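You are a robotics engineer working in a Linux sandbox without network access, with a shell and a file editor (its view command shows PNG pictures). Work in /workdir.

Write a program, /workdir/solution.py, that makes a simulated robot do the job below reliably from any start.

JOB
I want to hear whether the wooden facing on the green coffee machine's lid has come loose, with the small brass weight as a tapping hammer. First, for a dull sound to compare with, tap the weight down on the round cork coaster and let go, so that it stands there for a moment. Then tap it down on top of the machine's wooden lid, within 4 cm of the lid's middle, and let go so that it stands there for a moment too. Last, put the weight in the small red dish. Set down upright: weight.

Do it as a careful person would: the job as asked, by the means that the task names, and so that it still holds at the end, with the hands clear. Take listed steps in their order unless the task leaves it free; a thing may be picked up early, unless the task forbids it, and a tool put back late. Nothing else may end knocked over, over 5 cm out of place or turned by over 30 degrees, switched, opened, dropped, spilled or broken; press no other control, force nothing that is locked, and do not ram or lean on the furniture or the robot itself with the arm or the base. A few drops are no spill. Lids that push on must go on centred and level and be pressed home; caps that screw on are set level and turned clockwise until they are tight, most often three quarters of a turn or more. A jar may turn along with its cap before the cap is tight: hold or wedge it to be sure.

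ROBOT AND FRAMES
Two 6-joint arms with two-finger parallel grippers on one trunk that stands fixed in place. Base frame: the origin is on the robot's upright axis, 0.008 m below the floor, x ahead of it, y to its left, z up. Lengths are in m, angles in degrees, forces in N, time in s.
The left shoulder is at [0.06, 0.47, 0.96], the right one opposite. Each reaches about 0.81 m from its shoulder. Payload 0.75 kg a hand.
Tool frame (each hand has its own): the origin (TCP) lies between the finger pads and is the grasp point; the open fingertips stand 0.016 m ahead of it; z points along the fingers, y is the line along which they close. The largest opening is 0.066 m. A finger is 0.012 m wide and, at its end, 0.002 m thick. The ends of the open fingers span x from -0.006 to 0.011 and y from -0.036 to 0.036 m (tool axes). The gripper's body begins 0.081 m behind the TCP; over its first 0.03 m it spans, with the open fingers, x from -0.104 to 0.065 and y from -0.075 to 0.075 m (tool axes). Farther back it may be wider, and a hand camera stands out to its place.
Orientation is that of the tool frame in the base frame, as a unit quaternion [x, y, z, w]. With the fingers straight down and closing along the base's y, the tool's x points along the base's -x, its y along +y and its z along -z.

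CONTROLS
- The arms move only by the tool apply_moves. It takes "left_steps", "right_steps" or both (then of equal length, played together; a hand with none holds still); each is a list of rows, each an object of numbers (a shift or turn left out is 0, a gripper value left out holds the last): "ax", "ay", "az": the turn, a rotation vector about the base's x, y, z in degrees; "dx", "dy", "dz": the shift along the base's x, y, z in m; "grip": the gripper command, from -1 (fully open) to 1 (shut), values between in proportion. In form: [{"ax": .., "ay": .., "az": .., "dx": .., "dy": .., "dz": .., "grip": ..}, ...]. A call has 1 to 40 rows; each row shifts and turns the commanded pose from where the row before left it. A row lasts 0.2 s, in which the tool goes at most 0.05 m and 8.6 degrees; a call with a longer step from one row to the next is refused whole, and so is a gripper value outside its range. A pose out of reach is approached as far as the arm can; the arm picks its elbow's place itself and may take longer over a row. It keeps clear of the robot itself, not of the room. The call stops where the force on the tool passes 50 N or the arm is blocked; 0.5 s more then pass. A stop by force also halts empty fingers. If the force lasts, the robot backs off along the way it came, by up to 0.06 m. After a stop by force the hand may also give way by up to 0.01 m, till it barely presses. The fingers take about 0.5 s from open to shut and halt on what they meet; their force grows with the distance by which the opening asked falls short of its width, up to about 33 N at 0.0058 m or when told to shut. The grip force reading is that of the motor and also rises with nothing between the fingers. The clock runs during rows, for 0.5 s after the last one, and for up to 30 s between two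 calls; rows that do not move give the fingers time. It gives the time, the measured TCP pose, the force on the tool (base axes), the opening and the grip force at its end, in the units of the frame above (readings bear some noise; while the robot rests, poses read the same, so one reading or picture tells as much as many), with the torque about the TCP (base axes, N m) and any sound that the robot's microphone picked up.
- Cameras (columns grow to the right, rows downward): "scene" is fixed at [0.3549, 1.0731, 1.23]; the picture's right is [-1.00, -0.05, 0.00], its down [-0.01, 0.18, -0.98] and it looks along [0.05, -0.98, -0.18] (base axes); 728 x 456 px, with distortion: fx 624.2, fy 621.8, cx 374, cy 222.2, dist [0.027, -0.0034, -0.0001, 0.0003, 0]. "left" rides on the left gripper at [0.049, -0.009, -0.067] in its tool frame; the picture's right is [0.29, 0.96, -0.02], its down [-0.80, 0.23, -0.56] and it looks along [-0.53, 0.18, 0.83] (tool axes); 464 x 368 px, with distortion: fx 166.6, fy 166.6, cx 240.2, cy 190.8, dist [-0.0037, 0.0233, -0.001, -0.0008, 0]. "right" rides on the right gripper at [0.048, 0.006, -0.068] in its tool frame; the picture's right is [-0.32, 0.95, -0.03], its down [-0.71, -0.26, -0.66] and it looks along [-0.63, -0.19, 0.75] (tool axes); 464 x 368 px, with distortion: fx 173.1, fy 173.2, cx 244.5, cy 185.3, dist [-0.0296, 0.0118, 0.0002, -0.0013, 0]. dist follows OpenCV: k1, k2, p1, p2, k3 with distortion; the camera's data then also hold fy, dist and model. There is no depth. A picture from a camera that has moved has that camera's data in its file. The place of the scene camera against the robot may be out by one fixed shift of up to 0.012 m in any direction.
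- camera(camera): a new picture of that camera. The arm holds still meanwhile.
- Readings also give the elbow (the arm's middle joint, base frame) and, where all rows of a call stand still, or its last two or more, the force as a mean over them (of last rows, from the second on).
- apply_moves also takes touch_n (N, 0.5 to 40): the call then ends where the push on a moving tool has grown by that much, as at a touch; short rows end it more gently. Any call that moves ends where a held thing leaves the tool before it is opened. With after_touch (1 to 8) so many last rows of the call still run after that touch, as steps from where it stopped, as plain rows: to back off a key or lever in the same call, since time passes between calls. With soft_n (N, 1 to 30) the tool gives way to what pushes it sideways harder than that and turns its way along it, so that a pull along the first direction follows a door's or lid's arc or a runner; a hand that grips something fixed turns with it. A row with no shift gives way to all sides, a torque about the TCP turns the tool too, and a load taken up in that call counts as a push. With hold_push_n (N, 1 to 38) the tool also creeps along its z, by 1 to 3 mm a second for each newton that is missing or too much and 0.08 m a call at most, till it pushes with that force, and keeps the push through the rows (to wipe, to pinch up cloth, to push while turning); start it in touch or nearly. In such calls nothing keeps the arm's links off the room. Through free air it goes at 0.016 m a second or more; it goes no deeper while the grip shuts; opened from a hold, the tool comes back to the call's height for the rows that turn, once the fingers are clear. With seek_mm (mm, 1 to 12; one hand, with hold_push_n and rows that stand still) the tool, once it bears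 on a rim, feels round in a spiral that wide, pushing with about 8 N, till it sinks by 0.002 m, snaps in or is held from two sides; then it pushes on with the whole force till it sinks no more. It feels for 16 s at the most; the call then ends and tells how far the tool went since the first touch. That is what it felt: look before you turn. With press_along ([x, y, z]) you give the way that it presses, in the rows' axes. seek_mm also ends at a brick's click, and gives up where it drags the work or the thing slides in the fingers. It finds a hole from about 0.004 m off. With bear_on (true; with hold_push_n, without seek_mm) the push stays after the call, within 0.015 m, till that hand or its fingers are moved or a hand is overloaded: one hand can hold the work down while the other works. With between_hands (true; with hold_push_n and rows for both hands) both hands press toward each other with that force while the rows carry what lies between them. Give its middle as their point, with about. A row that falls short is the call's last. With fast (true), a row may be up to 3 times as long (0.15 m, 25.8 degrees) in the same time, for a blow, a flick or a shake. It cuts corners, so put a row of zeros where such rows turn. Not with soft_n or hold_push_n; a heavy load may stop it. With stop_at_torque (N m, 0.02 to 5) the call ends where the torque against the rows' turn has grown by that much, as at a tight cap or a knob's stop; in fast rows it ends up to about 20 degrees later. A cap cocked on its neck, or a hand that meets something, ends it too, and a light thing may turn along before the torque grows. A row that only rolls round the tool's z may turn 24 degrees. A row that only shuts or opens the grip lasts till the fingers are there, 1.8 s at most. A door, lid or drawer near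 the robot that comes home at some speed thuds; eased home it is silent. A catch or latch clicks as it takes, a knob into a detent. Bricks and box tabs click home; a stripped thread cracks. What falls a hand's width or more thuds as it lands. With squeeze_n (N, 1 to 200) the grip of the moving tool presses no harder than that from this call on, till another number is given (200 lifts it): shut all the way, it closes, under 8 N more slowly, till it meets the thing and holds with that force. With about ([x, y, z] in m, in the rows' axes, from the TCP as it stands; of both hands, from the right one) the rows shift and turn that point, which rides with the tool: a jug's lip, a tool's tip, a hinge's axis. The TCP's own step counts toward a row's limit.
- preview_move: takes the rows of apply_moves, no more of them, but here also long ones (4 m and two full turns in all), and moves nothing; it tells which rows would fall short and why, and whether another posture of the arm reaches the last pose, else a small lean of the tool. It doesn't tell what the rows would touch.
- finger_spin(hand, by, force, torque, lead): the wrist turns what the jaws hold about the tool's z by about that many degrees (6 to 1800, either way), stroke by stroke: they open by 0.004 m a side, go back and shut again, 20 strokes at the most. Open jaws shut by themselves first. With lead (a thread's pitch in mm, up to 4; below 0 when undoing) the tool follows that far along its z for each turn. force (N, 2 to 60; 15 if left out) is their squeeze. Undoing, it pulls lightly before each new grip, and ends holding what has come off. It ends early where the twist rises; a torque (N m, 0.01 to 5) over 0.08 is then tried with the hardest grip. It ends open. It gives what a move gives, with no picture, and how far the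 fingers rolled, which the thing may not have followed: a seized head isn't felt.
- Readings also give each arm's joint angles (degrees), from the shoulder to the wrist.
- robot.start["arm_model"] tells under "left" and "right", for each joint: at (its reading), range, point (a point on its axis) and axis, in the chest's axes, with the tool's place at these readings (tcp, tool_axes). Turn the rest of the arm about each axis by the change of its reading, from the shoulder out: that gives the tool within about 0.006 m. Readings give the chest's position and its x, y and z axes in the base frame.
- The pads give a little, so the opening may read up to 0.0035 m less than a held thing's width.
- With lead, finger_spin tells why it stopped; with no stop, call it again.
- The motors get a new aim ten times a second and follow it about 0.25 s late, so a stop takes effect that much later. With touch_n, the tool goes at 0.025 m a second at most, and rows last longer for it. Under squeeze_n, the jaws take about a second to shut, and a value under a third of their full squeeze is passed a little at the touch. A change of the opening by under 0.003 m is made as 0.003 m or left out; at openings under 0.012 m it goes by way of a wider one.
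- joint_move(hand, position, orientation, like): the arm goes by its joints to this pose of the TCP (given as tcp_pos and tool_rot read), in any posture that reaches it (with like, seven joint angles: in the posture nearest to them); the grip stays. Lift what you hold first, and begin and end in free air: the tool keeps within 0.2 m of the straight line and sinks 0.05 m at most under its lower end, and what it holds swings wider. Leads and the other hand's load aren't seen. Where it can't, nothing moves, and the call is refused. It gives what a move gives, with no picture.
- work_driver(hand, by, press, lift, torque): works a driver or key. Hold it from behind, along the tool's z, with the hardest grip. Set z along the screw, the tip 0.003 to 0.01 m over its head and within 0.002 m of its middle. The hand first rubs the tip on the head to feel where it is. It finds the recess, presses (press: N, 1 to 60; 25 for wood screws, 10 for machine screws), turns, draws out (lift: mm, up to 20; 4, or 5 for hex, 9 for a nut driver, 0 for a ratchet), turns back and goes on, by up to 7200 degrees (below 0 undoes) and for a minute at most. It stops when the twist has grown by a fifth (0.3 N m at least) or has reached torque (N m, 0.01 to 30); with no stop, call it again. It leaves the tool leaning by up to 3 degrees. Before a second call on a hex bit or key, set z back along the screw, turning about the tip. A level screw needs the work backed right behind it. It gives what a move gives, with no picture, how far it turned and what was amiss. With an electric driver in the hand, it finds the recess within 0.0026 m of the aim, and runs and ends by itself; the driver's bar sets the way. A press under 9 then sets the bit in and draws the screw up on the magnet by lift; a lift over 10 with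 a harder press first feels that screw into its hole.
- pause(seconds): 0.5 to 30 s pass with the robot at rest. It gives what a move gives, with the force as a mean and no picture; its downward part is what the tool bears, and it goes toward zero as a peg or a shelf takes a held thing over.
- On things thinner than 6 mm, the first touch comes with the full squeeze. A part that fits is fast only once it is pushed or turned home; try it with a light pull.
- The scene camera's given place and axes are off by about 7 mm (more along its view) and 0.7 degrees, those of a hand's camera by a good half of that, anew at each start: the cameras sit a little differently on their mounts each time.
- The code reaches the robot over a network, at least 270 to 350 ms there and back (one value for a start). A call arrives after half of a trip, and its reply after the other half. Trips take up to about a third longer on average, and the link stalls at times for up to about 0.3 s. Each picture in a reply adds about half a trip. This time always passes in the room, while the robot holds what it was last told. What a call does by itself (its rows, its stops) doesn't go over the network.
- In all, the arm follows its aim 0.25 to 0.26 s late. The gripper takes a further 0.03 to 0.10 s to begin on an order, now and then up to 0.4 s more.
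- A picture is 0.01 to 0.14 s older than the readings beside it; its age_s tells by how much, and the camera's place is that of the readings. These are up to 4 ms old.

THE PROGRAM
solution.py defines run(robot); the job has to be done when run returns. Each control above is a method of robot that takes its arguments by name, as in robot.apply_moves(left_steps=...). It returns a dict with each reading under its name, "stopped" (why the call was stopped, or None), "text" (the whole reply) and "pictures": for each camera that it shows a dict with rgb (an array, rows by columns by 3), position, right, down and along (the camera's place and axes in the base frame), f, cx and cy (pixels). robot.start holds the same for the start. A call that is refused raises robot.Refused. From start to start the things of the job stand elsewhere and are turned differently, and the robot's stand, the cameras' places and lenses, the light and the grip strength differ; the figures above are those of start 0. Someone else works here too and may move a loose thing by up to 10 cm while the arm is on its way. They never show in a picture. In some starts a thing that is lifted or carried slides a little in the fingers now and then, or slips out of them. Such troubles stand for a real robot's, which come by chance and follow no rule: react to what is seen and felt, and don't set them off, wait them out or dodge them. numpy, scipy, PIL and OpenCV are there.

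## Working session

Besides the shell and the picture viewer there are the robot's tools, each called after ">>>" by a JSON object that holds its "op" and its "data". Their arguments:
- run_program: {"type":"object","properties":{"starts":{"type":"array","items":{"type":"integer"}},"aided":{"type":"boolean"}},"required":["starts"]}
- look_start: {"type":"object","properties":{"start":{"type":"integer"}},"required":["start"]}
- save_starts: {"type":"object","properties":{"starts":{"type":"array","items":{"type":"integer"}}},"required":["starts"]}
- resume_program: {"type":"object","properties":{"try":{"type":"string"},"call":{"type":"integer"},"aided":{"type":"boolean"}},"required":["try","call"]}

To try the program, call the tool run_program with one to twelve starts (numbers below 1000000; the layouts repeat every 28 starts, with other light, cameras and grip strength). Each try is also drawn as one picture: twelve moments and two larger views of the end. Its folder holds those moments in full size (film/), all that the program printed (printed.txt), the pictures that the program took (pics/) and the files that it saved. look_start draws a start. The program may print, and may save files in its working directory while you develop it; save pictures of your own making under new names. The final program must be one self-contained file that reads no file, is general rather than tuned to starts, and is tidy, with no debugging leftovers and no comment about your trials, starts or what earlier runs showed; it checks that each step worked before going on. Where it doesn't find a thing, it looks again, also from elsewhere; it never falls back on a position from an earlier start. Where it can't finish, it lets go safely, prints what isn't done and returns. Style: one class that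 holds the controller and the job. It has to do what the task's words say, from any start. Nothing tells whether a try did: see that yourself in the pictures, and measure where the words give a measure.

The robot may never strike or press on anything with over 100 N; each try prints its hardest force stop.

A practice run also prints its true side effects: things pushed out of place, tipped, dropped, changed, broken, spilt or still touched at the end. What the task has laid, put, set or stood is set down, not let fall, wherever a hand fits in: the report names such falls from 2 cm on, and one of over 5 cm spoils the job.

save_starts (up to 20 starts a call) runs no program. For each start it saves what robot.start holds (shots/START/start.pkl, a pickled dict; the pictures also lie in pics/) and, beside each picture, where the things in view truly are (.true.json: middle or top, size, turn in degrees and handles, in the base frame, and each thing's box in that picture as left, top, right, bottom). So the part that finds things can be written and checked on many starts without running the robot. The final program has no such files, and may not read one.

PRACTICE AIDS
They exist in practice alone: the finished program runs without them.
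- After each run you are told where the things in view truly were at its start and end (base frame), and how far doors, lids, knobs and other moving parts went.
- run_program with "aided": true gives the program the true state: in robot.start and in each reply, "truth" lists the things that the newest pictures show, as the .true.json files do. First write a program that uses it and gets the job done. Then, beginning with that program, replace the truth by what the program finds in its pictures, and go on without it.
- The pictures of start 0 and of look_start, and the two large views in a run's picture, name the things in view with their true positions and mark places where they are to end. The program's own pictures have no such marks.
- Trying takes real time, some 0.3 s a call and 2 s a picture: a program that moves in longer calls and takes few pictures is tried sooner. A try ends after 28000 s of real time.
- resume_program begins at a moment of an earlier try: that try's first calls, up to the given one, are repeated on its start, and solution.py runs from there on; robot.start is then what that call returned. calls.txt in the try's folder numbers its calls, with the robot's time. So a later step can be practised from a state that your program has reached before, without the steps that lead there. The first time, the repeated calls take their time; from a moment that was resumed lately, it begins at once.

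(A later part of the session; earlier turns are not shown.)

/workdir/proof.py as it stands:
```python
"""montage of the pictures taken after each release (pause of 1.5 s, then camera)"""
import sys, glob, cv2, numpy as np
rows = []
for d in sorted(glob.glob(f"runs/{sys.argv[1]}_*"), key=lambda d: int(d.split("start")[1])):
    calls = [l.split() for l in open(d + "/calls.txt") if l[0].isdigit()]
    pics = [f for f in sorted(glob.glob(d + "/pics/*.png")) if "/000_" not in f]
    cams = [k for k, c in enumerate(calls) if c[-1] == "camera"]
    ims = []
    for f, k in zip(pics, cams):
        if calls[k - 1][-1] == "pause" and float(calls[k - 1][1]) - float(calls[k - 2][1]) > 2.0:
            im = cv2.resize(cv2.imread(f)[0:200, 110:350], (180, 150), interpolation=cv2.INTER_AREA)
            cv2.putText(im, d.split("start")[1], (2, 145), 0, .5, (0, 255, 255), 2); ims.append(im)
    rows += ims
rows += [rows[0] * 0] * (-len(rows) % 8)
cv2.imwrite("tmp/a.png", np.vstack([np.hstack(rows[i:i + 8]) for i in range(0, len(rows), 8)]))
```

>>> {"op": "run_program", "data": {"starts": [80,81,82,83,84,85,86,87,88,89,90,91], "aided": false}}

```text
start 80: the program ran to its end; ended at 448 s after 234 calls; force stops 0; side effects: none; picture: runs/018_start80/film.png
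truly, at the start (base frame, m): hundred gram weight middle [0.379, -0.011, 0.804], turned -57.0 degrees; cork coaster middle [0.361, -0.15, 0.791], turned 10.0 degrees; coffee machine middle [0.552, -0.077, 0.902], turned -86.0 degrees; garlic dish middle [0.527, 0.109, 0.804], turned 61.0 degrees; capsule lid middle [0.488, -0.081, 1.018], turned to -0.0 degrees (shut 0.0, open 85.0); coffee machine lungo button middle [0.594, -0.103, 1.018], slid to -0.0 (shut 0.0, open 0.003); coffee machine espresso button middle [0.592, -0.074, 1.018], slid to -0.0 (shut 0.0, open 0.003); coffee machine power button middle [0.59, -0.046, 1.018], slid to -0.0 (shut 0.0, open 0.003); tap spout middle [0.674, 0.598, 1.039], turned to 0.0 degrees (shut 0.0, open 60.0); kettle lid middle [0.609, -0.294, 0.995], turned to -0.0 degrees (shut 0.0, open 82.0); water tank lid middle [0.659, -0.07, 1.012], turned -79.0 degrees
truly, at the end (base frame, m): hundred gram weight middle [0.523, 0.113, 0.81], turned 118.0 degrees; cork coaster middle [0.361, -0.149, 0.791], turned 10.0 degrees; coffee machine middle [0.552, -0.077, 0.902], turned -86.0 degrees; garlic dish middle [0.524, 0.111, 0.805], turned 63.0 degrees; kettle lid middle [0.609, -0.294, 0.995], turned to -0.0 degrees (shut 0.0, open 82.0); tap spout middle [0.674, 0.598, 1.039], turned to 0.0 degrees (shut 0.0, open 60.0)
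truly, parts that move: capsule lid turns from 0 (shut) to 85 (open) degrees: -0 at the start, -0 to -0 on the way, -0 at the end; coffee machine lungo button slides from 0 (shut) to 3 (open) mm: -0 at the start, -0 to -0 on the way, -0 at the end; coffee machine espresso button slides from 0 (shut) to 3 (open) mm: -0 at the start, -0 to -0 on the way, -0 at the end; coffee machine power button slides from 0 (shut) to 3 (open) mm: -0 at the start, -0 to -0 on the way, -0 at the end; tap spout turns from 0 (shut) to 60 (open) degrees: 0 at the start, 0 to 0 on the way, 0 at the end; kettle lid turns from 0 (shut) to 82 (open) degrees: -0 at the start, -0 to -0 on the way, -0 at the end; kettle switch turns from 0 (shut) to 14 (open) degrees: 0 at the start, 0 to 0 on the way, 0 at the end; dishwasher programme dial turns from 0 (shut) to 120 (open) degrees: 0 at the start, 0 to 0 on the way, 0 at the end
Set down and let go: coaster.
Set down and let go: lid.
The weight slipped out of the fingers.
The weight slipped out of the fingers.
Set down and let go: dish.

start 81: the program ran to its end; ended at 334 s after 183 calls; force stops 0; side effects: none; picture: runs/018_start81/film.png
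truly, at the start (base frame, m): hundred gram weight middle [0.401, -0.007, 0.814], turned -172.0 degrees; cork coaster middle [0.3, -0.029, 0.801], turned -55.0 degrees; coffee machine middle [0.631, -0.045, 0.914], turned -100.0 degrees; garlic dish middle [0.451, 0.101, 0.815], turned -174.0 degrees; pantry door latch bolt middle [0.263, -0.792, 0.995], slid to -0.0 (shut 0.0, open 0.012); pantry door handle middle [0.329, -0.829, 0.996], turned to -0.0 degrees (shut 0.0, open 38.0); kettle lid middle [0.579, -0.218, 1.01], turned to -0.0 degrees (shut 0.0, open 82.0)
truly, at the end (base frame, m): hundred gram weight middle [0.45, 0.103, 0.82], turned -174.0 degrees; cork coaster middle [0.301, -0.03, 0.801], turned -55.0 degrees; coffee machine middle [0.631, -0.045, 0.914], turned -100.0 degrees; garlic dish middle [0.45, 0.104, 0.815], turned -176.0 degrees; pantry door latch bolt middle [0.263, -0.792, 0.995], slid to -0.0 (shut 0.0, open 0.012); pantry door handle middle [0.329, -0.829, 0.996], turned to -0.0 degrees (shut 0.0, open 38.0); kettle lid middle [0.579, -0.218, 1.01], turned to -0.0 degrees (shut 0.0, open 82.0)
truly, parts that move: pantry door latch bolt slides from 0 (shut) to 12 (open) mm: -0 at the start, -0 to -0 on the way, -0 at the end; pantry door handle turns from 0 (shut) to 38 (open) degrees: -0 at the start, -0 to -0 on the way, -0 at the end; kettle lid turns from 0 (shut) to 82 (open) degrees: -0 at the start, -0 to -0 on the way, -0 at the end; capsule lid turns from 0 (shut) to 85 (open) degrees: -0 at the start, -0 to -0 on the way, -0 at the end; kettle switch turns from 0 (shut) to 14 (open) degrees: 0 at the start, 0 to 0 on the way, 0 at the end; coffee machine lungo button slides from 0 (shut) to 3 (open) mm: -0 at the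 start, -0 to -0 on the way, -0 at the end; coffee machine espresso button slides from 0 (shut) to 3 (open) mm: -0 at the start, -0 to -0 on the way, -0 at the end; coffee machine power button slides from 0 (shut) to 3 (open) mm: -0 at the start, -0 to -0 on the way, -0 at the end
Set down and let go: coaster.
Set down and let go: lid.
Set down and let go: dish.

start 82: the program ran to its end; ended at 271 s after 166 calls; force stops 0; side effects: none; picture: runs/018_start82/film.png
truly, at the start (base frame, m): hundred gram weight middle [0.423, 0.157, 0.846], turned -154.0 degrees; cork coaster middle [0.315, -0.097, 0.833], turned 11.0 degrees; coffee machine middle [0.639, 0.115, 0.95], turned -74.0 degrees; garlic dish middle [0.449, 0.286, 0.847], turned 121.0 degrees; pantry door latch bolt middle [0.338, -0.766, 1.032], slid to -0.0 (shut 0.0, open 0.013); pantry door handle middle [0.41, -0.797, 1.033], turned to -0.0 degrees (shut 0.0, open 38.0)
truly, at the end (base frame, m): hundred gram weight middle [0.45, 0.285, 0.853], turned -138.0 degrees; cork coaster middle [0.316, -0.097, 0.833], turned 11.0 degrees; coffee machine middle [0.639, 0.115, 0.95], turned -74.0 degrees; garlic dish middle [0.451, 0.285, 0.847], turned 121.0 degrees; pantry door latch bolt middle [0.338, -0.766, 1.032], slid to -0.0 (shut 0.0, open 0.013); pantry door handle middle [0.41, -0.797, 1.033], turned to -0.0 degrees (shut 0.0, open 38.0)
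truly, parts that move: pantry door latch bolt slides from 0 (shut) to 13 (open) mm: -0 at the start, -0 to -0 on the way, -0 at the end; pantry door handle turns from 0 (shut) to 38 (open) degrees: -0 at the start, -0 to -0 on the way, -0 at the end; kettle lid turns from 0 (shut) to 82 (open) degrees: -0 at the start, -0 to -0 on the way, -0 at the end; kettle switch turns from 0 (shut) to 14 (open) degrees: 0 at the start, 0 to 0 on the way, 0 at the end; capsule lid turns from 0 (shut) to 85 (open) degrees: -0 at the start, -0 to -0 on the way, -0 at the end; coffee machine lungo button slides from 0 (shut) to 3 (open) mm: -0 at the start, -0 to -0 on the way, -0 at the end; coffee machine espresso button slides from 0 (shut) to 3 (open) mm: -0 at the start, -0 to -0 on the way, -0 at the end; coffee machine power button slides from 0 (shut) to 3 (open) mm: -0 at the start, -0 to -0 on the way, -0 at the end
Set down and let go: coaster.
Set down and let go: lid.
Set down and let go: dish.

start 83: the program ran to its end; ended at 306 s after 192 calls; force stops 0; side effects: none; picture: runs/018_start83/film.png
truly, at the start (base frame, m): hundred gram weight middle [0.339, 0.122, 0.845], turned 128.0 degrees; cork coaster middle [0.396, -0.052, 0.832], turned 156.0 degrees; coffee machine middle [0.651, 0.024, 0.948], turned -93.0 degrees; garlic dish middle [0.578, 0.158, 0.846], turned 37.0 degrees; pantry door latch bolt middle [0.348, -0.827, 1.03], slid to -0.0 (shut 0.0, open 0.013); kettle lid middle [0.617, -0.214, 1.046], turned to -0.0 degrees (shut 0.0, open 82.0); pantry door handle middle [0.419, -0.859, 1.031], turned to -0.0 degrees (shut 0.0, open 38.0)
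truly, at the end (base frame, m): hundred gram weight middle [0.579, 0.157, 0.852], turned 145.0 degrees; cork coaster middle [0.345, -0.058, 0.832], turned 157.0 degrees; coffee machine middle [0.651, 0.024, 0.948], turned -93.0 degrees; garlic dish middle [0.579, 0.157, 0.846], turned 38.0 degrees; pantry door latch bolt middle [0.348, -0.827, 1.03], slid to -0.0 (shut 0.0, open 0.013); kettle lid middle [0.617, -0.214, 1.046], turned to -0.0 degrees (shut 0.0, open 82.0); pantry door handle middle [0.419, -0.859, 1.031], turned to -0.0 degrees (shut 0.0, open 38.0)
truly, parts that move: pantry door latch bolt slides from 0 (shut) to 13 (open) mm: -0 at the start, -0 to -0 on the way, -0 at the end; kettle lid turns from 0 (shut) to 82 (open) degrees: -0 at the start, -0 to -0 on the way, -0 at the end; pantry door handle turns from 0 (shut) to 38 (open) degrees: -0 at the start, -0 to -0 on the way, -0 at the end; capsule lid turns from 0 (shut) to 85 (open) degrees: -0 at the start, -0 to -0 on the way, -0 at the end; kettle switch turns from 0 (shut) to 14 (open) degrees: 0 at the start, 0 to 0 on the way, 0 at the end; coffee machine lungo button slides from 0 (shut) to 3 (open) mm: -0 at the start, -0 to -0 on the way, -0 at the end; coffee machine espresso button slides from 0 (shut) to 3 (open) mm: -0 at the start, -0 to -0 on the way, -0 at the end; coffee machine power button slides from 0 (shut) to 3 (open) mm: -0 at the start, -0 to -0 on the way, -0 at the end
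Set down and let go: coaster.
Set down and let go: lid.
The weight slipped out of the fingers.
Set down and let go: dish.

start 84: the program ran to its end; ended at 302 s after 176 calls; force stops 0; side effects: none; picture: runs/018_start84/film.png
truly, at the start (base frame, m): hundred gram weight middle [0.428, 0.042, 0.806], turned 12.0 degrees; cork coaster middle [0.319, -0.041, 0.794], turned 158.0 degrees; coffee machine middle [0.611, -0.037, 0.904], turned -97.0 degrees; garlic dish middle [0.432, 0.181, 0.807], turned 147.0 degrees; pantry door latch bolt middle [0.293, -0.782, 0.983], slid to -0.0 (shut 0.0, open 0.012); capsule lid middle [0.547, -0.03, 1.02], turned to -0.0 degrees (shut 0.0, open 85.0); pantry door handle middle [0.36, -0.815, 0.983], turned to -0.0 degrees (shut 0.0, open 38.0); kettle lid middle [0.57, -0.208, 0.997], turned to -0.0 degrees (shut 0.0, open 82.0); dishwasher programme dial middle [0.228, 0.173, 0.736], turned to 0.0 degrees (shut 0.0, open 120.0)
truly, at the end (base frame, m): hundred gram weight middle [0.431, 0.182, 0.813], turned 19.0 degrees; cork coaster middle [0.318, -0.04, 0.794], turned 159.0 degrees; coffee machine middle [0.611, -0.037, 0.904], turned -97.0 degrees; garlic dish middle [0.43, 0.183, 0.807], turned 148.0 degrees; pantry door latch bolt middle [0.293, -0.782, 0.983], slid to -0.0 (shut 0.0, open 0.012); pantry door handle middle [0.36, -0.815, 0.983], turned to -0.0 degrees (shut 0.0, open 38.0); kettle lid middle [0.57, -0.208, 0.997], turned to -0.0 degrees (shut 0.0, open 82.0)
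truly, parts that move: pantry door latch bolt slides from 0 (shut) to 12 (open) mm: -0 at the start, -0 to -0 on the way, -0 at the end; capsule lid turns from 0 (shut) to 85 (open) degrees: -0 at the start, -0 to -0 on the way, -0 at the end; pantry door handle turns from 0 (shut) to 38 (open) degrees: -0 at the start, -0 to -0 on the way, -0 at the end; kettle lid turns from 0 (shut) to 82 (open) degrees: -0 at the start, -0 to -0 on the way, -0 at the end; dishwasher programme dial turns from 0 (shut) to 120 (open) degrees: 0 at the start, 0 to 0 on the way, 0 at the end; tap spout turns from 0 (shut) to 60 (open) degrees: 0 at the start, 0 to 0 on the way, 0 at the end; kettle switch turns from 0 (shut) to 14 (open) degrees: 0 at the start, 0 to 0 on the way, 0 at the end; coffee machine lungo button slides from 0 (shut) to 3 (open) mm: -0 at the start, -0 to -0 on the way, -0 at the end
Set down and let go: coaster.
Set down and let go: lid.
Set down and let go: dish.

start 85: the program ran to its end; ended at 218 s after 126 calls; force stops 0; side effects: none; picture: runs/018_start85/film.png
truly, at the start (base frame, m): hundred gram weight middle [0.299, 0.144, 0.804], turned 23.0 degrees; cork coaster middle [0.28, -0.012, 0.791], turned 100.0 degrees; coffee machine middle [0.568, -0.049, 0.901], turned -96.0 degrees; garlic dish middle [0.389, 0.128, 0.804], turned 178.0 degrees; capsule lid middle [0.504, -0.042, 1.017], turned to -0.0 degrees (shut 0.0, open 85.0); pantry door latch bolt middle [0.255, -0.795, 0.979], slid to -0.0 (shut 0.0, open 0.012); kettle lid middle [0.528, -0.22, 0.994], turned to -0.0 degrees (shut 0.0, open 82.0); pantry door handle middle [0.322, -0.828, 0.98], turned to -0.0 degrees (shut 0.0, open 38.0); coffee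 machine power button middle [0.61, -0.025, 1.017], slid to -0.0 (shut 0.0, open 0.003); sealed box of medium roast capsules middle [0.674, 0.167, 0.993], turned -89.0 degrees; coffee machine espresso button middle [0.607, -0.054, 1.017], slid to -0.0 (shut 0.0, open 0.003)
truly, at the end (base frame, m): hundred gram weight middle [0.384, 0.119, 0.81], turned 11.0 degrees; cork coaster middle [0.28, -0.012, 0.791], turned 100.0 degrees; coffee machine middle [0.568, -0.049, 0.901], turned -96.0 degrees; garlic dish middle [0.384, 0.119, 0.804], turned 179.0 degrees; pantry door latch bolt middle [0.255, -0.795, 0.979], slid to -0.0 (shut 0.0, open 0.012); kettle lid middle [0.528, -0.22, 0.994], turned to -0.0 degrees (shut 0.0, open 82.0); tap spout middle [0.633, 0.665, 1.039], turned to 0.0 degrees (shut 0.0, open 60.0); pantry door handle middle [0.322, -0.828, 0.98], turned to -0.0 degrees (shut 0.0, open 38.0)
truly, parts that move: capsule lid turns from 0 (shut) to 85 (open) degrees: -0 at the start, -0 to -0 on the way, -0 at the end; pantry door latch bolt slides from 0 (shut) to 12 (open) mm: -0 at the start, -0 to -0 on the way, -0 at the end; kettle lid turns from 0 (shut) to 82 (open) degrees: -0 at the start, -0 to -0 on the way, -0 at the end; pantry door handle turns from 0 (shut) to 38 (open) degrees: -0 at the start, -0 to -0 on the way, -0 at the end; coffee machine power button slides from 0 (shut) to 3 (open) mm: -0 at the start, -0 to -0 on the way, -0 at the end; coffee machine espresso button slides from 0 (shut) to 3 (open) mm: -0 at the start, -0 to -0 on the way, -0 at the end; tap spout turns from 0 (shut) to 60 (open) degrees: 0 at the start, 0 to 0 on the way, 0 at the end; coffee machine lungo button slides from 0 (shut) to 3 (open) mm: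 -0 at the start, -0 to -0 on the way, -0 at the end
Set down and let go: coaster.
Set down and let go: lid.
Set down and let go: dish.

start 86: the program ran to its end; ended at 318 s after 180 calls; force stops 0; side effects: none; picture: runs/018_start86/film.png
truly, at the start (base frame, m): hundred gram weight middle [0.3, 0.116, 0.8], turned -163.0 degrees; cork coaster middle [0.288, -0.093, 0.788], turned 79.0 degrees; coffee machine middle [0.619, -0.046, 0.899], turned -97.0 degrees; garlic dish middle [0.538, 0.11, 0.801], turned 143.0 degrees; capsule lid middle [0.554, -0.039, 1.016], turned to -0.0 degrees (shut 0.0, open 85.0); kettle lid middle [0.578, -0.219, 0.993], turned to -0.0 degrees (shut 0.0, open 82.0); coffee machine lungo button middle [0.655, -0.079, 1.016], slid to -0.0 (shut 0.0, open 0.003); coffee machine espresso button middle [0.658, -0.051, 1.016], slid to -0.0 (shut 0.0, open 0.003); coffee machine power button middle [0.662, -0.022, 1.016], slid to -0.0 (shut 0.0, open 0.003); kettle switch middle [0.511, -0.146, 0.82], turned to 0.0 degrees (shut 0.0, open 14.0); dishwasher start button middle [0.239, 0.119, 0.731], slid to -0.0 (shut 0.0, open 0.003); dishwasher programme dial middle [0.232, 0.166, 0.729], turned to 0.0 degrees (shut 0.0, open 120.0)
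truly, at the end (base frame, m): hundred gram weight middle [0.538, 0.111, 0.807], turned -163.0 degrees; cork coaster middle [0.288, -0.093, 0.788], turned 79.0 degrees; coffee machine middle [0.619, -0.046, 0.899], turned -97.0 degrees; garlic dish middle [0.537, 0.112, 0.801], turned 143.0 degrees; pantry door latch bolt middle [0.299, -0.798, 0.978], slid to -0.0 (shut 0.0, open 0.012); pantry door handle middle [0.366, -0.831, 0.979], turned to -0.0 degrees (shut 0.0, open 38.0); kettle lid middle [0.578, -0.219, 0.993], turned to -0.0 degrees (shut 0.0, open 82.0)
truly, parts that move: capsule lid turns from 0 (shut) to 85 (open) degrees: -0 at the start, -0 to -0 on the way, -0 at the end; kettle lid turns from 0 (shut) to 82 (open) degrees: -0 at the start, -0 to -0 on the way, -0 at the end; coffee machine lungo button slides from 0 (shut) to 3 (open) mm: -0 at the start, -0 to -0 on the way, -0 at the end; coffee machine espresso button slides from 0 (shut) to 3 (open) mm: -0 at the start, -0 to -0 on the way, -0 at the end; coffee machine power button slides from 0 (shut) to 3 (open) mm: -0 at the start, -0 to -0 on the way, -0 at the end; kettle switch turns from 0 (shut) to 14 (open) degrees: 0 at the start, 0 to 0 on the way, 0 at the end; dishwasher start button slides from 0 (shut) to 3 (open) mm: -0 at the start, -0 to -0 on the way, -0 at the end; dishwasher programme dial turns from 0 (shut) to 120 (open) degrees: 0 at the start, 0 to 0 on the way, 0 at the end
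Set down and let go: coaster.
Set down and let go: lid.
Set down and let go: dish.

start 87: the program ran to its end; ended at 1208 s after 668 calls; force stops 0; side effects: none; picture: runs/018_start87/film.png
truly, at the start (base frame, m): hundred gram weight middle [0.353, 0.023, 0.835], turned -72.0 degrees; cork coaster middle [0.403, -0.143, 0.821], turned -101.0 degrees; coffee machine middle [0.622, -0.053, 0.938], turned -96.0 degrees; garlic dish middle [0.439, 0.121, 0.835], turned -85.0 degrees; kettle lid middle [0.58, -0.233, 1.036], turned to -0.0 degrees (shut 0.0, open 82.0); pantry door latch bolt middle [0.295, -0.842, 1.02], slid to -0.0 (shut 0.0, open 0.013); pantry door handle middle [0.366, -0.876, 1.021], turned to -0.0 degrees (shut 0.0, open 38.0)
truly, at the end (base frame, m): hundred gram weight middle [0.44, 0.119, 0.841], turned -127.0 degrees; cork coaster middle [0.403, -0.144, 0.821], turned -101.0 degrees; coffee machine middle [0.622, -0.053, 0.938], turned -96.0 degrees; garlic dish middle [0.439, 0.121, 0.835], turned -85.0 degrees; kettle lid middle [0.58, -0.233, 1.036], turned to -0.0 degrees (shut 0.0, open 82.0); pantry door latch bolt middle [0.295, -0.842, 1.02], slid to -0.0 (shut 0.0, open 0.013); pantry door handle middle [0.366, -0.876, 1.021], turned to -0.0 degrees (shut 0.0, open 38.0)
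truly, parts that move: kettle lid turns from 0 (shut) to 82 (open) degrees: -0 at the start, -0 to -0 on the way, -0 at the end; pantry door latch bolt slides from 0 (shut) to 13 (open) mm: -0 at the start, -0 to -0 on the way, -0 at the end; pantry door handle turns from 0 (shut) to 38 (open) degrees: -0 at the start, -0 to -0 on the way, -0 at the end; capsule lid turns from 0 (shut) to 85 (open) degrees: -0 at the start, -0 to -0 on the way, -0 at the end; kettle switch turns from 0 (shut) to 14 (open) degrees: 0 at the start, 0 to 0 on the way, 0 at the end; coffee machine lungo button slides from 0 (shut) to 3 (open) mm: -0 at the start, -0 to -0 on the way, -0 at the end; coffee machine espresso button slides from 0 (shut) to 3 (open) mm: -0 at the start, -0 to -0 on the way, -0 at the end; coffee machine power button slides from 0 (shut) to 3 (open) mm: -0 at the start, -0 to -0 on the way, -0 at the end
The weight slipped out of the fingers.
The weight slipped out of the fingers.
Set down and let go: coaster.
The weight slipped out of the fingers.
The weight slipped out of the fingers.
The weight slipped out of the fingers.
The weight slipped out of the fingers.
The weight slipped out of the fingers.
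The weight slipped out of the fingers.
The weight slipped out of the fingers.
The weight slipped out of the fingers.
The weight slipped out of the fingers.
The weight slipped out of the fingers.
Set down and let go: lid.
Set down and let go: dish.

start 88: the program ran to its end; ended at 713 s after 440 calls; force stops 0; side effects: none; picture: runs/018_start88/film.png
truly, at the start (base frame, m): hundred gram weight middle [0.307, -0.006, 0.805], turned -163.0 degrees; cork coaster middle [0.342, -0.11, 0.792], turned -128.0 degrees; coffee machine middle [0.615, 0.028, 0.903], turned -94.0 degrees; garlic dish middle [0.525, 0.214, 0.805], turned 87.0 degrees; pantry door latch bolt middle [0.337, -0.741, 0.983], slid to -0.0 (shut 0.0, open 0.012); capsule lid middle [0.55, 0.032, 1.021], turned to -0.0 degrees (shut 0.0, open 85.0); pantry door handle middle [0.406, -0.771, 0.983], turned to -0.0 degrees (shut 0.0, open 38.0); coffee machine power button middle [0.657, 0.054, 1.02], slid to -0.0 (shut 0.0, open 0.003); coffee machine espresso button middle [0.655, 0.025, 1.02], slid to -0.0 (shut 0.0, open 0.003); coffee machine lungo button middle [0.653, -0.004, 1.02], slid to -0.0 (shut 0.0, open 0.003)
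truly, at the end (base frame, m): hundred gram weight middle [0.523, 0.213, 0.811], turned 137.0 degrees; cork coaster middle [0.345, -0.11, 0.792], turned -128.0 degrees; coffee machine middle [0.615, 0.028, 0.903], turned -94.0 degrees; garlic dish middle [0.525, 0.212, 0.805], turned 87.0 degrees; pantry door latch bolt middle [0.337, -0.741, 0.983], slid to -0.0 (shut 0.0, open 0.012); pantry door handle middle [0.406, -0.771, 0.983], turned to -0.0 degrees (shut 0.0, open 38.0)
truly, parts that move: pantry door latch bolt slides from 0 (shut) to 12 (open) mm: -0 at the start, -0 to -0 on the way, -0 at the end; capsule lid turns from 0 (shut) to 85 (open) degrees: -0 at the start, -0 to -0 on the way, -0 at the end; pantry door handle turns from 0 (shut) to 38 (open) degrees: -0 at the start, -0 to -0 on the way, -0 at the end; coffee machine power button slides from 0 (shut) to 3 (open) mm: -0 at the start, -0 to -0 on the way, -0 at the end; coffee machine espresso button slides from 0 (shut) to 3 (open) mm: -0 at the start, -0 to -0 on the way, -0 at the end; coffee machine lungo button slides from 0 (shut) to 3 (open) mm: -0 at the start, -0 to -0 on the way, -0 at the end; kettle lid turns from 0 (shut) to 82 (open) degrees: -0 at the start, -0 to -0 on the way, -0 at the end; kettle switch turns from 0 (shut) to 14 (open) degrees: 0 at the start, 0 to 0 on the way, 0 at the end
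The weight slipped out of the fingers.
The weight slipped out of the fingers.
The weight slipped out of the fingers.
The weight slipped out of the fingers.
The weight slipped out of the fingers.
Set down and let go: coaster.
Set down and let go: lid.
Set down and let go: dish.

start 89: the program ran to its end; ended at 460 s after 252 calls; force stops 0; side effects: none; picture: runs/018_start89/film.png
truly, at the start (base frame, m): hundred gram weight middle [0.416, 0.065, 0.791], turned -160.0 degrees; cork coaster middle [0.405, -0.053, 0.778], turned -82.0 degrees; coffee machine middle [0.638, -0.044, 0.889], turned -102.0 degrees; garlic dish middle [0.38, 0.175, 0.792], turned 158.0 degrees; pantry door latch bolt middle [0.253, -0.759, 0.968], slid to -0.0 (shut 0.0, open 0.012); pantry door handle middle [0.317, -0.798, 0.968], turned to -0.0 degrees (shut 0.0, open 38.0); capsule lid middle [0.575, -0.03, 1.006], turned to -0.0 degrees (shut 0.0, open 85.0); kettle lid middle [0.581, -0.211, 0.982], turned to -0.0 degrees (shut 0.0, open 82.0); dishwasher start button middle [0.277, 0.155, 0.722], slid to -0.0 (shut 0.0, open 0.003); dishwasher programme dial middle [0.274, 0.201, 0.72], turned to 0.0 degrees (shut 0.0, open 120.0)
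truly, at the end (base frame, m): hundred gram weight middle [0.38, 0.174, 0.798], turned -142.0 degrees; cork coaster middle [0.405, -0.054, 0.778], turned -82.0 degrees; coffee machine middle [0.638, -0.044, 0.889], turned -102.0 degrees; garlic dish middle [0.38, 0.174, 0.792], turned 156.0 degrees; pantry door latch bolt middle [0.253, -0.759, 0.968], slid to -0.0 (shut 0.0, open 0.012); pantry door handle middle [0.317, -0.798, 0.968], turned to -0.0 degrees (shut 0.0, open 38.0); kettle lid middle [0.581, -0.211, 0.982], turned to -0.0 degrees (shut 0.0, open 82.0)
truly, parts that move: pantry door latch bolt slides from 0 (shut) to 12 (open) mm: -0 at the start, -0 to -0 on the way, -0 at the end; pantry door handle turns from 0 (shut) to 38 (open) degrees: -0 at the start, -0 to -0 on the way, -0 at the end; capsule lid turns from 0 (shut) to 85 (open) degrees: -0 at the start, -0 to -0 on the way, -0 at the end; kettle lid turns from 0 (shut) to 82 (open) degrees: -0 at the start, -0 to -0 on the way, -0 at the end; dishwasher start button slides from 0 (shut) to 3 (open) mm: -0 at the start, -0 to -0 on the way, -0 at the end; dishwasher programme dial turns from 0 (shut) to 120 (open) degrees: 0 at the start, 0 to 0 on the way, 0 at the end; kettle switch turns from 0 (shut) to 14 (open) degrees: 0 at the start, 0 to 0 on the way, 0 at the end; coffee machine lungo button slides from 0 (shut) to 3 (open) mm: -0 at the start, -0 to -0 on the way, -0 at the end
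Set down and let go: coaster.
Set down and let go: lid.
The weight slipped out of the fingers.
Set down and let go: dish.

start 90: the program ran to its end; ended at 356 s after 203 calls; force stops 0; side effects: none; picture: runs/018_start90/film.png
truly, at the start (base frame, m): hundred gram weight middle [0.295, 0.127, 0.812], turned 71.0 degrees; cork coaster middle [0.297, -0.12, 0.799], turned -169.0 degrees; coffee machine middle [0.6, -0.075, 0.912], turned -104.0 degrees; garlic dish middle [0.527, 0.189, 0.813], turned -60.0 degrees; capsule lid middle [0.537, -0.059, 1.03], turned to -0.0 degrees (shut 0.0, open 85.0); kettle lid middle [0.536, -0.243, 1.006], turned to -0.0 degrees (shut 0.0, open 82.0); pantry door latch bolt middle [0.182, -0.787, 0.991], slid to -0.0 (shut 0.0, open 0.012); pantry door handle middle [0.245, -0.829, 0.992], turned to -0.0 degrees (shut 0.0, open 38.0); coffee machine power button middle [0.646, -0.057, 1.029], slid to -0.0 (shut 0.0, open 0.003); glass kettle middle [0.519, -0.217, 0.912], turned 125.0 degrees; coffee machine espresso button middle [0.639, -0.085, 1.029], slid to -0.0 (shut 0.0, open 0.003)
truly, at the end (base frame, m): hundred gram weight middle [0.528, 0.187, 0.819], turned 10.0 degrees; cork coaster middle [0.298, -0.12, 0.799], turned -169.0 degrees; coffee machine middle [0.6, -0.075, 0.912], turned -104.0 degrees; garlic dish middle [0.527, 0.189, 0.813], turned -60.0 degrees; kettle lid middle [0.536, -0.243, 1.006], turned to -0.0 degrees (shut 0.0, open 82.0); pantry door latch bolt middle [0.182, -0.787, 0.991], slid to -0.0 (shut 0.0, open 0.012); pantry door handle middle [0.245, -0.829, 0.992], turned to -0.0 degrees (shut 0.0, open 38.0)
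truly, parts that move: capsule lid turns from 0 (shut) to 85 (open) degrees: -0 at the start, -0 to -0 on the way, -0 at the end; kettle lid turns from 0 (shut) to 82 (open) degrees: -0 at the start, -0 to -0 on the way, -0 at the end; pantry door latch bolt slides from 0 (shut) to 12 (open) mm: -0 at the start, -0 to -0 on the way, -0 at the end; pantry door handle turns from 0 (shut) to 38 (open) degrees: -0 at the start, -0 to -0 on the way, -0 at the end; coffee machine power button slides from 0 (shut) to 3 (open) mm: -0 at the start, -0 to -0 on the way, -0 at the end; coffee machine espresso button slides from 0 (shut) to 3 (open) mm: -0 at the start, -0 to -0 on the way, -0 at the end; coffee machine lungo button slides from 0 (shut) to 3 (open) mm: -0 at the start, -0 to -0 on the way, -0 at the end; kettle switch turns from 0 (shut) to 14 (open) degrees: 0 at the start, 0 to 0 on the way, 0 at the end
Set down and let go: coaster.
Set down and let go: lid.
The weight slipped out of the fingers.
Set down and let go: dish.

start 91: the program ran to its end; ended at 294 s after 172 calls; force stops 0; side effects: none; picture: runs/018_start91/film.png
truly, at the start (base frame, m): hundred gram weight middle [0.339, 0.024, 0.793], turned -55.0 degrees; cork coaster middle [0.338, -0.104, 0.78], turned -7.0 degrees; coffee machine middle [0.598, 0.017, 0.89], turned -88.0 degrees; garlic dish middle [0.368, 0.149, 0.793], turned 172.0 degrees; capsule lid middle [0.534, 0.015, 1.007], turned to -0.0 degrees (shut 0.0, open 85.0); pantry door latch bolt middle [0.347, -0.783, 0.969], slid to -0.0 (shut 0.0, open 0.012); pantry door handle middle [0.415, -0.812, 0.969], turned to -0.0 degrees (shut 0.0, open 38.0); coffee machine power button middle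 [0.637, 0.046, 1.006], slid to -0.0 (shut 0.0, open 0.003); coffee machine espresso button middle [0.638, 0.018, 1.006], slid to -0.0 (shut 0.0, open 0.003); kettle lid middle [0.597, -0.196, 0.984], turned to -0.0 degrees (shut 0.0, open 82.0); coffee machine lungo button middle [0.638, -0.011, 1.006], slid to -0.0 (shut 0.0, open 0.003); dishwasher programme dial middle [0.237, 0.17, 0.722], turned to 0.0 degrees (shut 0.0, open 120.0)
truly, at the end (base frame, m): hundred gram weight middle [0.369, 0.148, 0.799], turned -49.0 degrees; cork coaster middle [0.338, -0.104, 0.78], turned -7.0 degrees; coffee machine middle [0.598, 0.017, 0.89], turned -88.0 degrees; garlic dish middle [0.368, 0.149, 0.793], turned 172.0 degrees; pantry door latch bolt middle [0.347, -0.783, 0.969], slid to -0.0 (shut 0.0, open 0.012); pantry door handle middle [0.415, -0.812, 0.969], turned to -0.0 degrees (shut 0.0, open 38.0); kettle lid middle [0.597, -0.196, 0.984], turned to -0.0 degrees (shut 0.0, open 82.0)
truly, parts that move: capsule lid turns from 0 (shut) to 85 (open) degrees: -0 at the start, -0 to -0 on the way, -0 at the end; pantry door latch bolt slides from 0 (shut) to 12 (open) mm: -0 at the start, -0 to -0 on the way, -0 at the end; pantry door handle turns from 0 (shut) to 38 (open) degrees: -0 at the start, -0 to -0 on the way, -0 at the end; coffee machine power button slides from 0 (shut) to 3 (open) mm: -0 at the start, -0 to -0 on the way, -0 at the end; coffee machine espresso button slides from 0 (shut) to 3 (open) mm: -0 at the start, -0 to -0 on the way, -0 at the end; kettle lid turns from 0 (shut) to 82 (open) degrees: -0 at the start, -0 to -0 on the way, -0 at the end; coffee machine lungo button slides from 0 (shut) to 3 (open) mm: -0 at the start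, -0 to -0 on the way, -0 at the end; dishwasher programme dial turns from 0 (shut) to 120 (open) degrees: 0 at the start, 0 to 0 on the way, 0 at the end
Set down and let go: coaster.
Set down and let go: lid.
Set down and let go: dish.
```

```bash
cd /workdir && cp src.py src_v7.py && cp solution.py solution_run018.py && python3 proof.py 018 && head -30 runs/018_start87/calls.txt && grep -v "apply_moves$\|camera$\|pause$" runs/018_start87/calls.txt | head -60
```

```text
1 1.1 s joint_move
2 4.6 s apply_moves
3 5.9 s pause
4 6.2 s camera
5 8.2 s apply_moves
6 8.5 s camera
7 11.3 s apply_moves
8 13.2 s apply_moves
9 15.6 s apply_moves
10 17.0 s pause
11 17.3 s camera
12 21.9 s apply_moves
13 23.8 s apply_moves
14 24.9 s joint_move
15 28.4 s apply_moves
16 29.7 s pause
17 30.1 s camera
18 32.1 s apply_moves
19 32.5 s camera
20 34.9 s apply_moves
21 36.7 s apply_moves
22 39.1 s apply_moves
23 40.5 s pause
24 40.8 s camera
25 48.2 s apply_moves
26 50.1 s apply_moves
27 54.8 s apply_moves
28 57.6 s apply_moves
29 57.9 s camera
30 60.3 s apply_moves
1 1.1 s joint_move
14 24.9 s joint_move
44 81.4 s joint_move
86 158.7 s joint_move
188 324.5 s joint_move
219 385.8 s joint_move
277 496.4 s joint_move
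347 627.9 s joint_move
374 684.5 s joint_move
400 734.6 s joint_move
433 804.7 s joint_move
457 845.1 s joint_move
480 885.0 s joint_move
505 927.1 s joint_move
```

View /workdir/runs/018_start87/film.png

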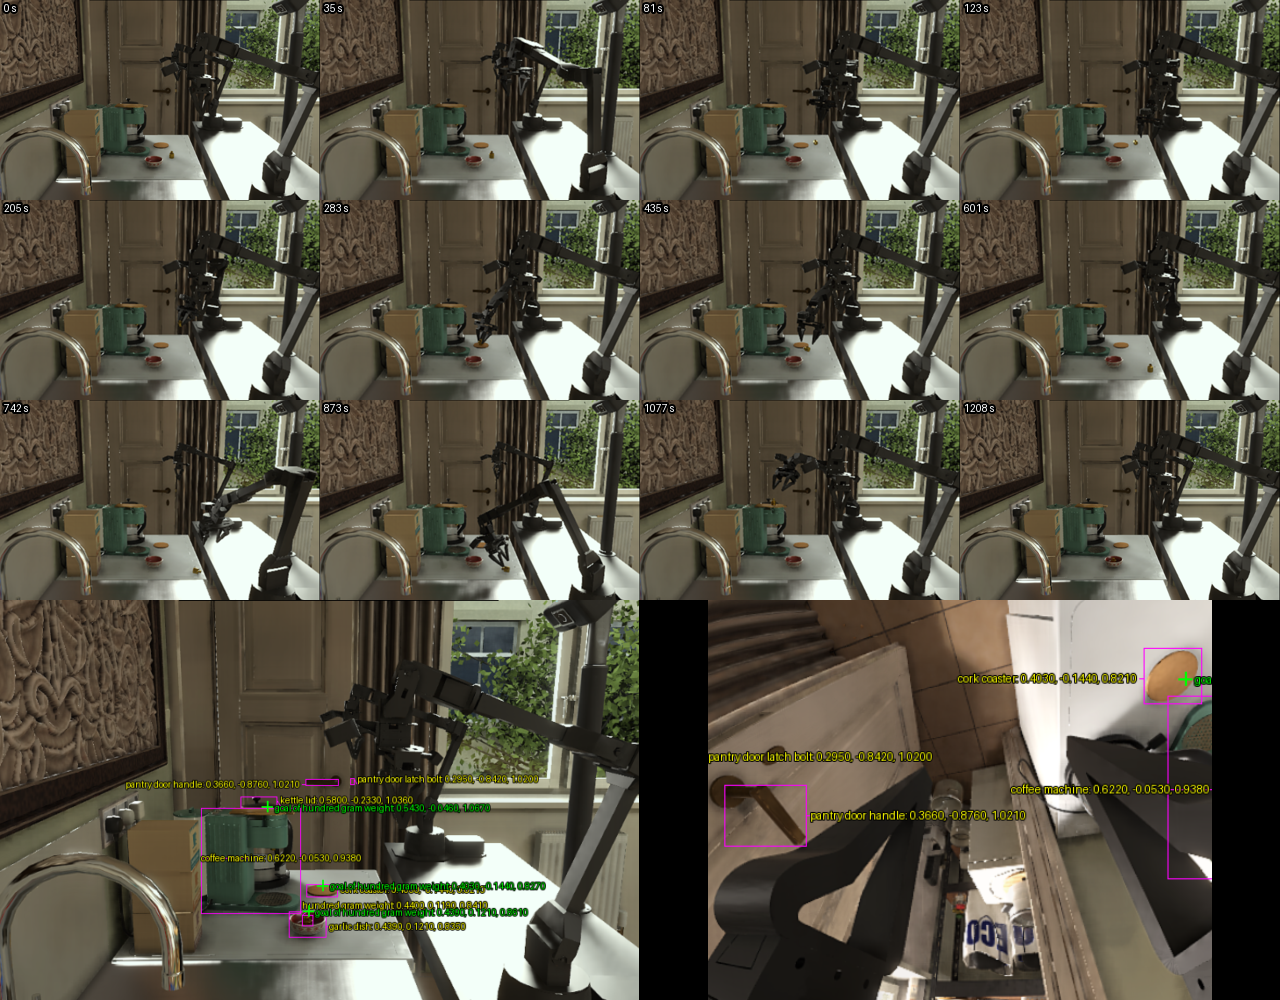

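View /workdir/tmp/a.png

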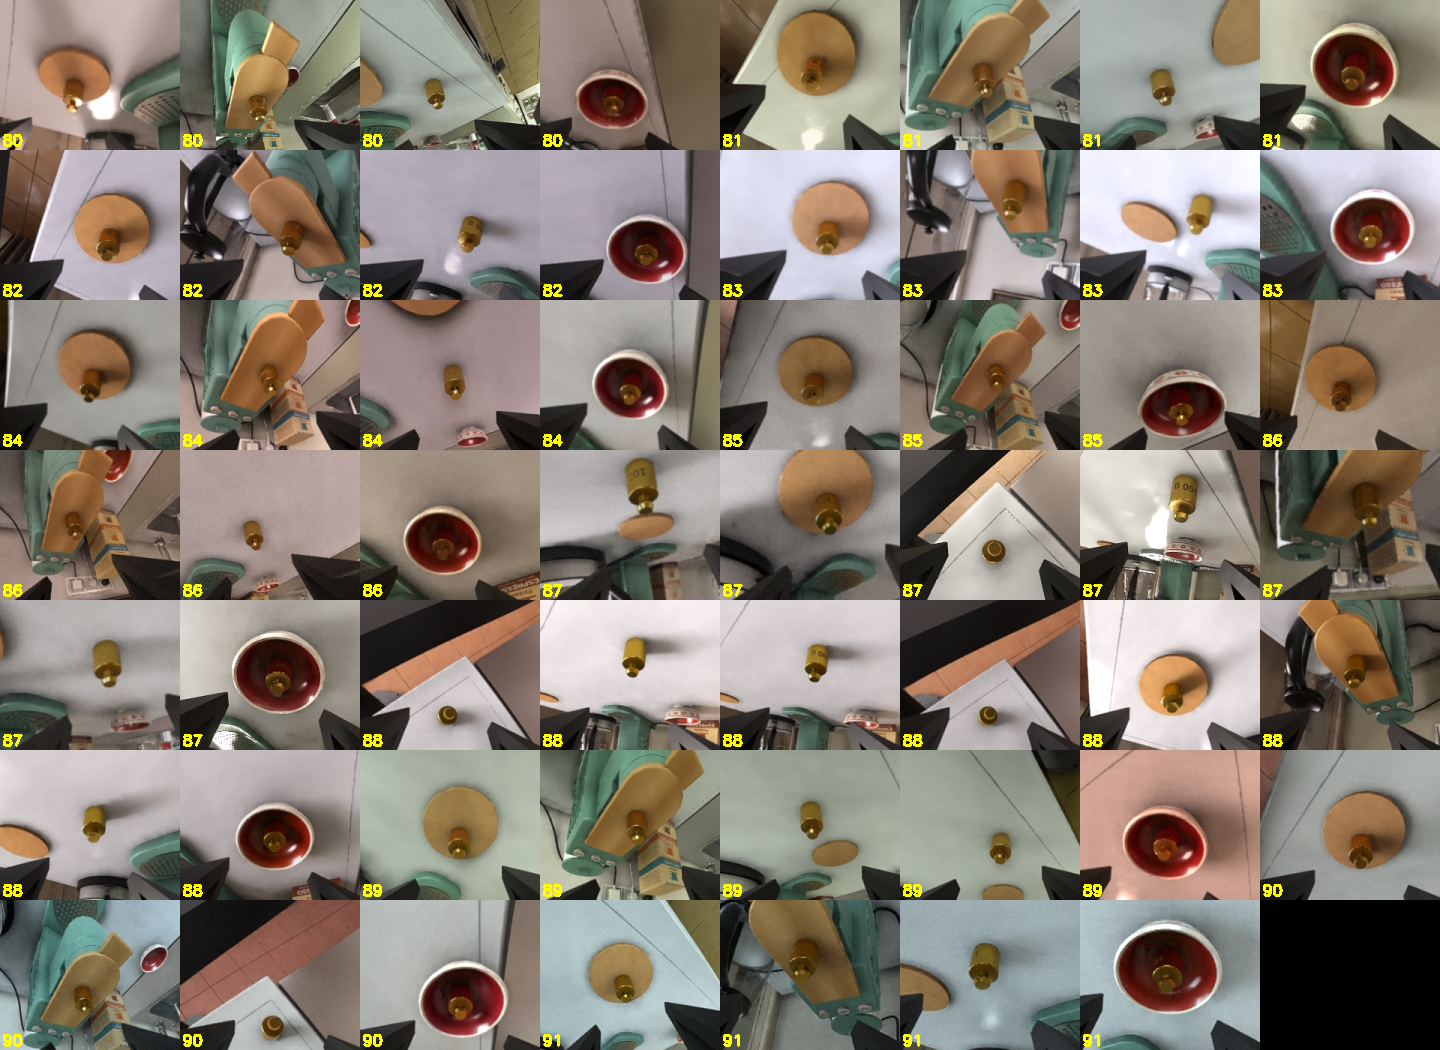

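```bash
cd /workdir && python3 - <<'EOF'
import glob, cv2, numpy as np
# the last picture before each slip, and the first after it
ims=[]
for d in ["runs/018_start87","runs/018_start88"]:
    calls=[l.split() for l in open(d+"/calls.txt") if l[0].isdigit()]
    pics=[f for f in sorted(glob.glob(d+"/pics/*.png")) if "/000_" not in f]
    cams=[k for k,c in enumerate(calls) if c[-1]=="camera"]
    print(d,len(pics),len(cams))
    jm=[k for k,c in enumerate(calls) if c[-1]=="joint_move"][2:]
    for j in jm:
        b=max(i for i,k in enumerate(cams) if k<j)
        print(j+1,[ (c[0],c[1],c[-1][0]) for c in calls[cams[b]:j+1]])
        if b<len(pics):
            im=cv2.imread(pics[b])[40:300,100:380]
            cv2.putText(im,f"{d[-2:]} #{cams[b]+1}",(2,250),0,.6,(0,255,255),2); ims.append(im)
ims+=[ims[0]*0]*(-len(ims)%5)
cv2.imwrite("tmp/b.png",np.vstack([np.hstack(ims[i:i+5]) for i in range(0,len(ims),5)]))
EOF
```

```text
runs/018_start87 186 186
44 [('39', '71.2', 'c'), ('40', '73.7', 'a'), ('41', '76.1', 'a'), ('42', '78.8', 'a'), ('43', '80.3', 'a'), ('44', '81.4', 'j')]
86 [('81', '144.7', 'c'), ('82', '147.1', 'a'), ('83', '149.6', 'a'), ('84', '156.2', 'a'), ('85', '157.7', 'a'), ('86', '158.7', 'j')]
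188 [('183', '314.2', 'c'), ('184', '316.7', 'a'), ('185', '319.2', 'a'), ('186', '322.0', 'a'), ('187', '323.4', 'a'), ('188', '324.5', 'j')]
219 [('214', '375.1', 'c'), ('215', '377.6', 'a'), ('216', '380.1', 'a'), ('217', '383.2', 'a'), ('218', '384.6', 'a'), ('219', '385.8', 'j')]
277 [('272', '484.4', 'c'), ('273', '486.8', 'a'), ('274', '489.2', 'a'), ('275', '493.8', 'a'), ('276', '495.2', 'a'), ('277', '496.4', 'j')]
347 [('343', '620.0', 'c'), ('344', '622.5', 'a'), ('345', '625.4', 'a'), ('346', '626.8', 'a'), ('347', '627.9', 'j')]
374 [('370', '676.5', 'c'), ('371', '678.9', 'a'), ('372', '682.0', 'a'), ('373', '683.4', 'a'), ('374', '684.5', 'j')]
400 [('396', '727.2', 'c'), ('397', '729.5', 'a'), ('398', '732.1', 'a'), ('399', '733.5', 'a'), ('400', '734.6', 'j')]
433 [('429', '796.5', 'c'), ('430', '798.9', 'a'), ('431', '802.1', 'a'), ('432', '803.6', 'a'), ('433', '804.7', 'j')]
457 [('453', '837.4', 'c'), ('454', '839.6', 'a'), ('455', '842.6', 'a'), ('456', '844.0', 'a'), ('457', '845.1', 'j')]
480 [('476', '877.4', 'c'), ('477', '879.9', 'a'), ('478', '882.5', 'a'), ('479', '884.0', 'a'), ('480', '885.0', 'j')]
505 [('501', '919.5', 'c'), ('502', '921.8', 'a'), ('503', '924.4', 'a'), ('504', '925.9', 'a'), ('505', '927.1', 'j')]
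runs/018_start88 125 125
48 [('44', '74.9', 'c'), ('45', '77.1', 'a'), ('46', '79.7', 'a'), ('47', '81.1', 'a'), ('48', '82.1', 'j')]
111 [('107', '176.1', 'c'), ('108', '178.5', 'a'), ('109', '181.2', 'a'), ('110', '182.5', 'a'), ('111', '183.6', 'j')]
170 [('166', '275.8', 'c'), ('167', '278.1', 'a'), ('168', '281.2', 'a'), ('169', '282.6', 'a'), ('170', '283.6', 'j')]
232 [('228', '378.9', 'c'), ('229', '381.2', 'a'), ('230', '383.7', 'a'), ('231', '385.1', 'a'), ('232', '386.1', 'j')]
256 [('252', '412.9', 'c'), ('253', '415.2', 'a'), ('254', '418.0', 'a'), ('255', '419.4', 'a'), ('256', '420.4', 'j')]
```

View /workdir/tmp/b.png

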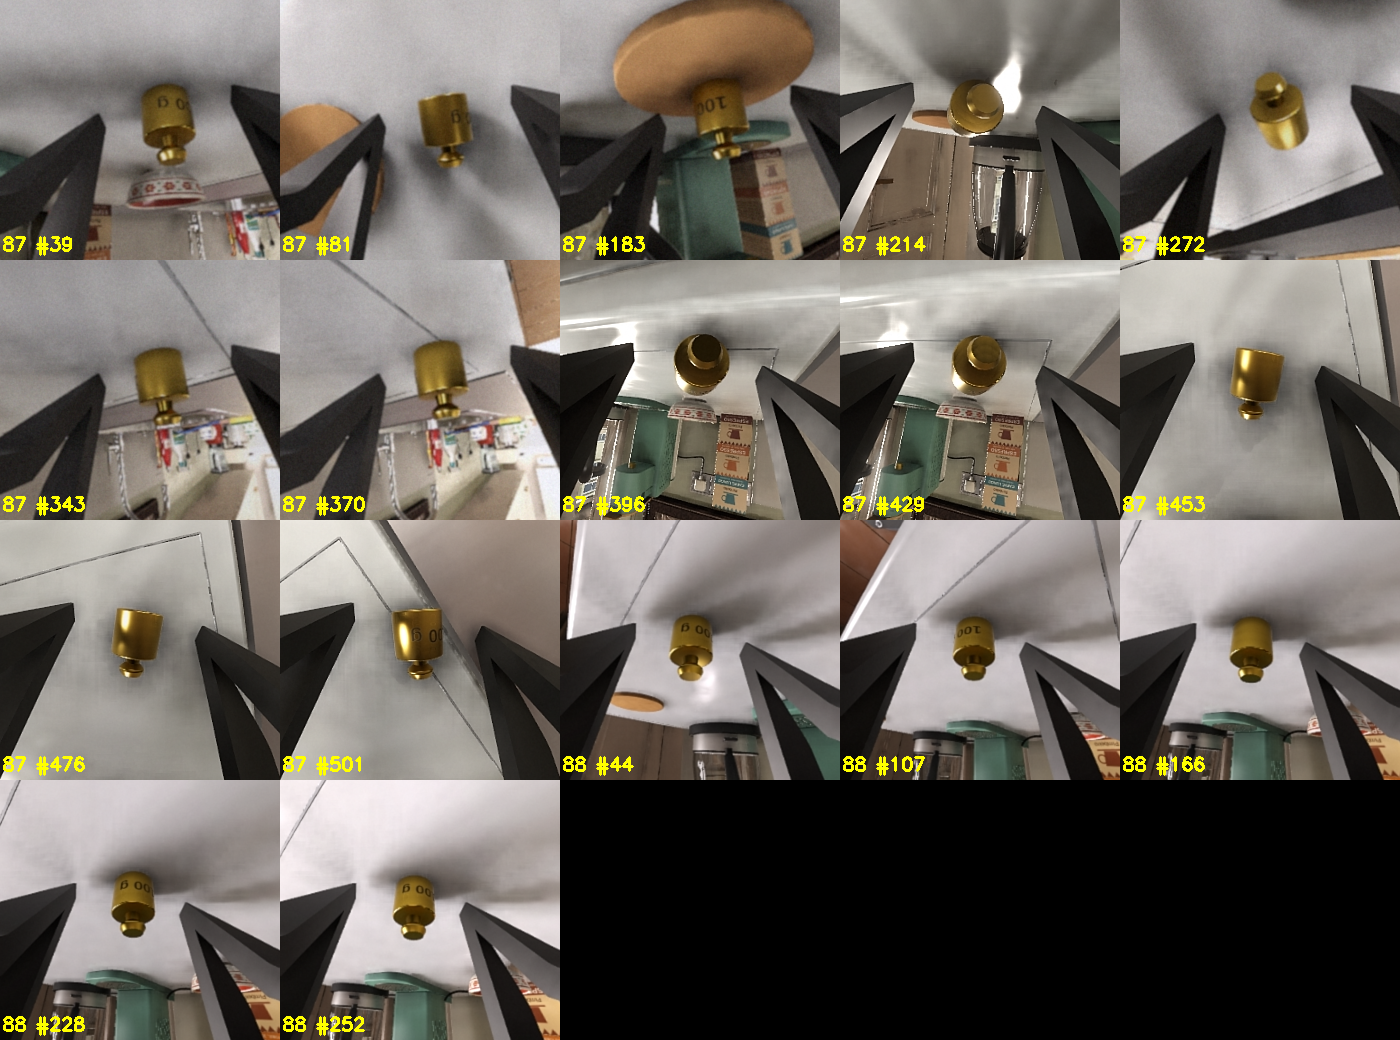

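```bash
cd /workdir && cat src.py devtail.py > solution.py && df -h . | tail -1
```

```text
/dev/vda        252G  5.3G   76G   7% /
```

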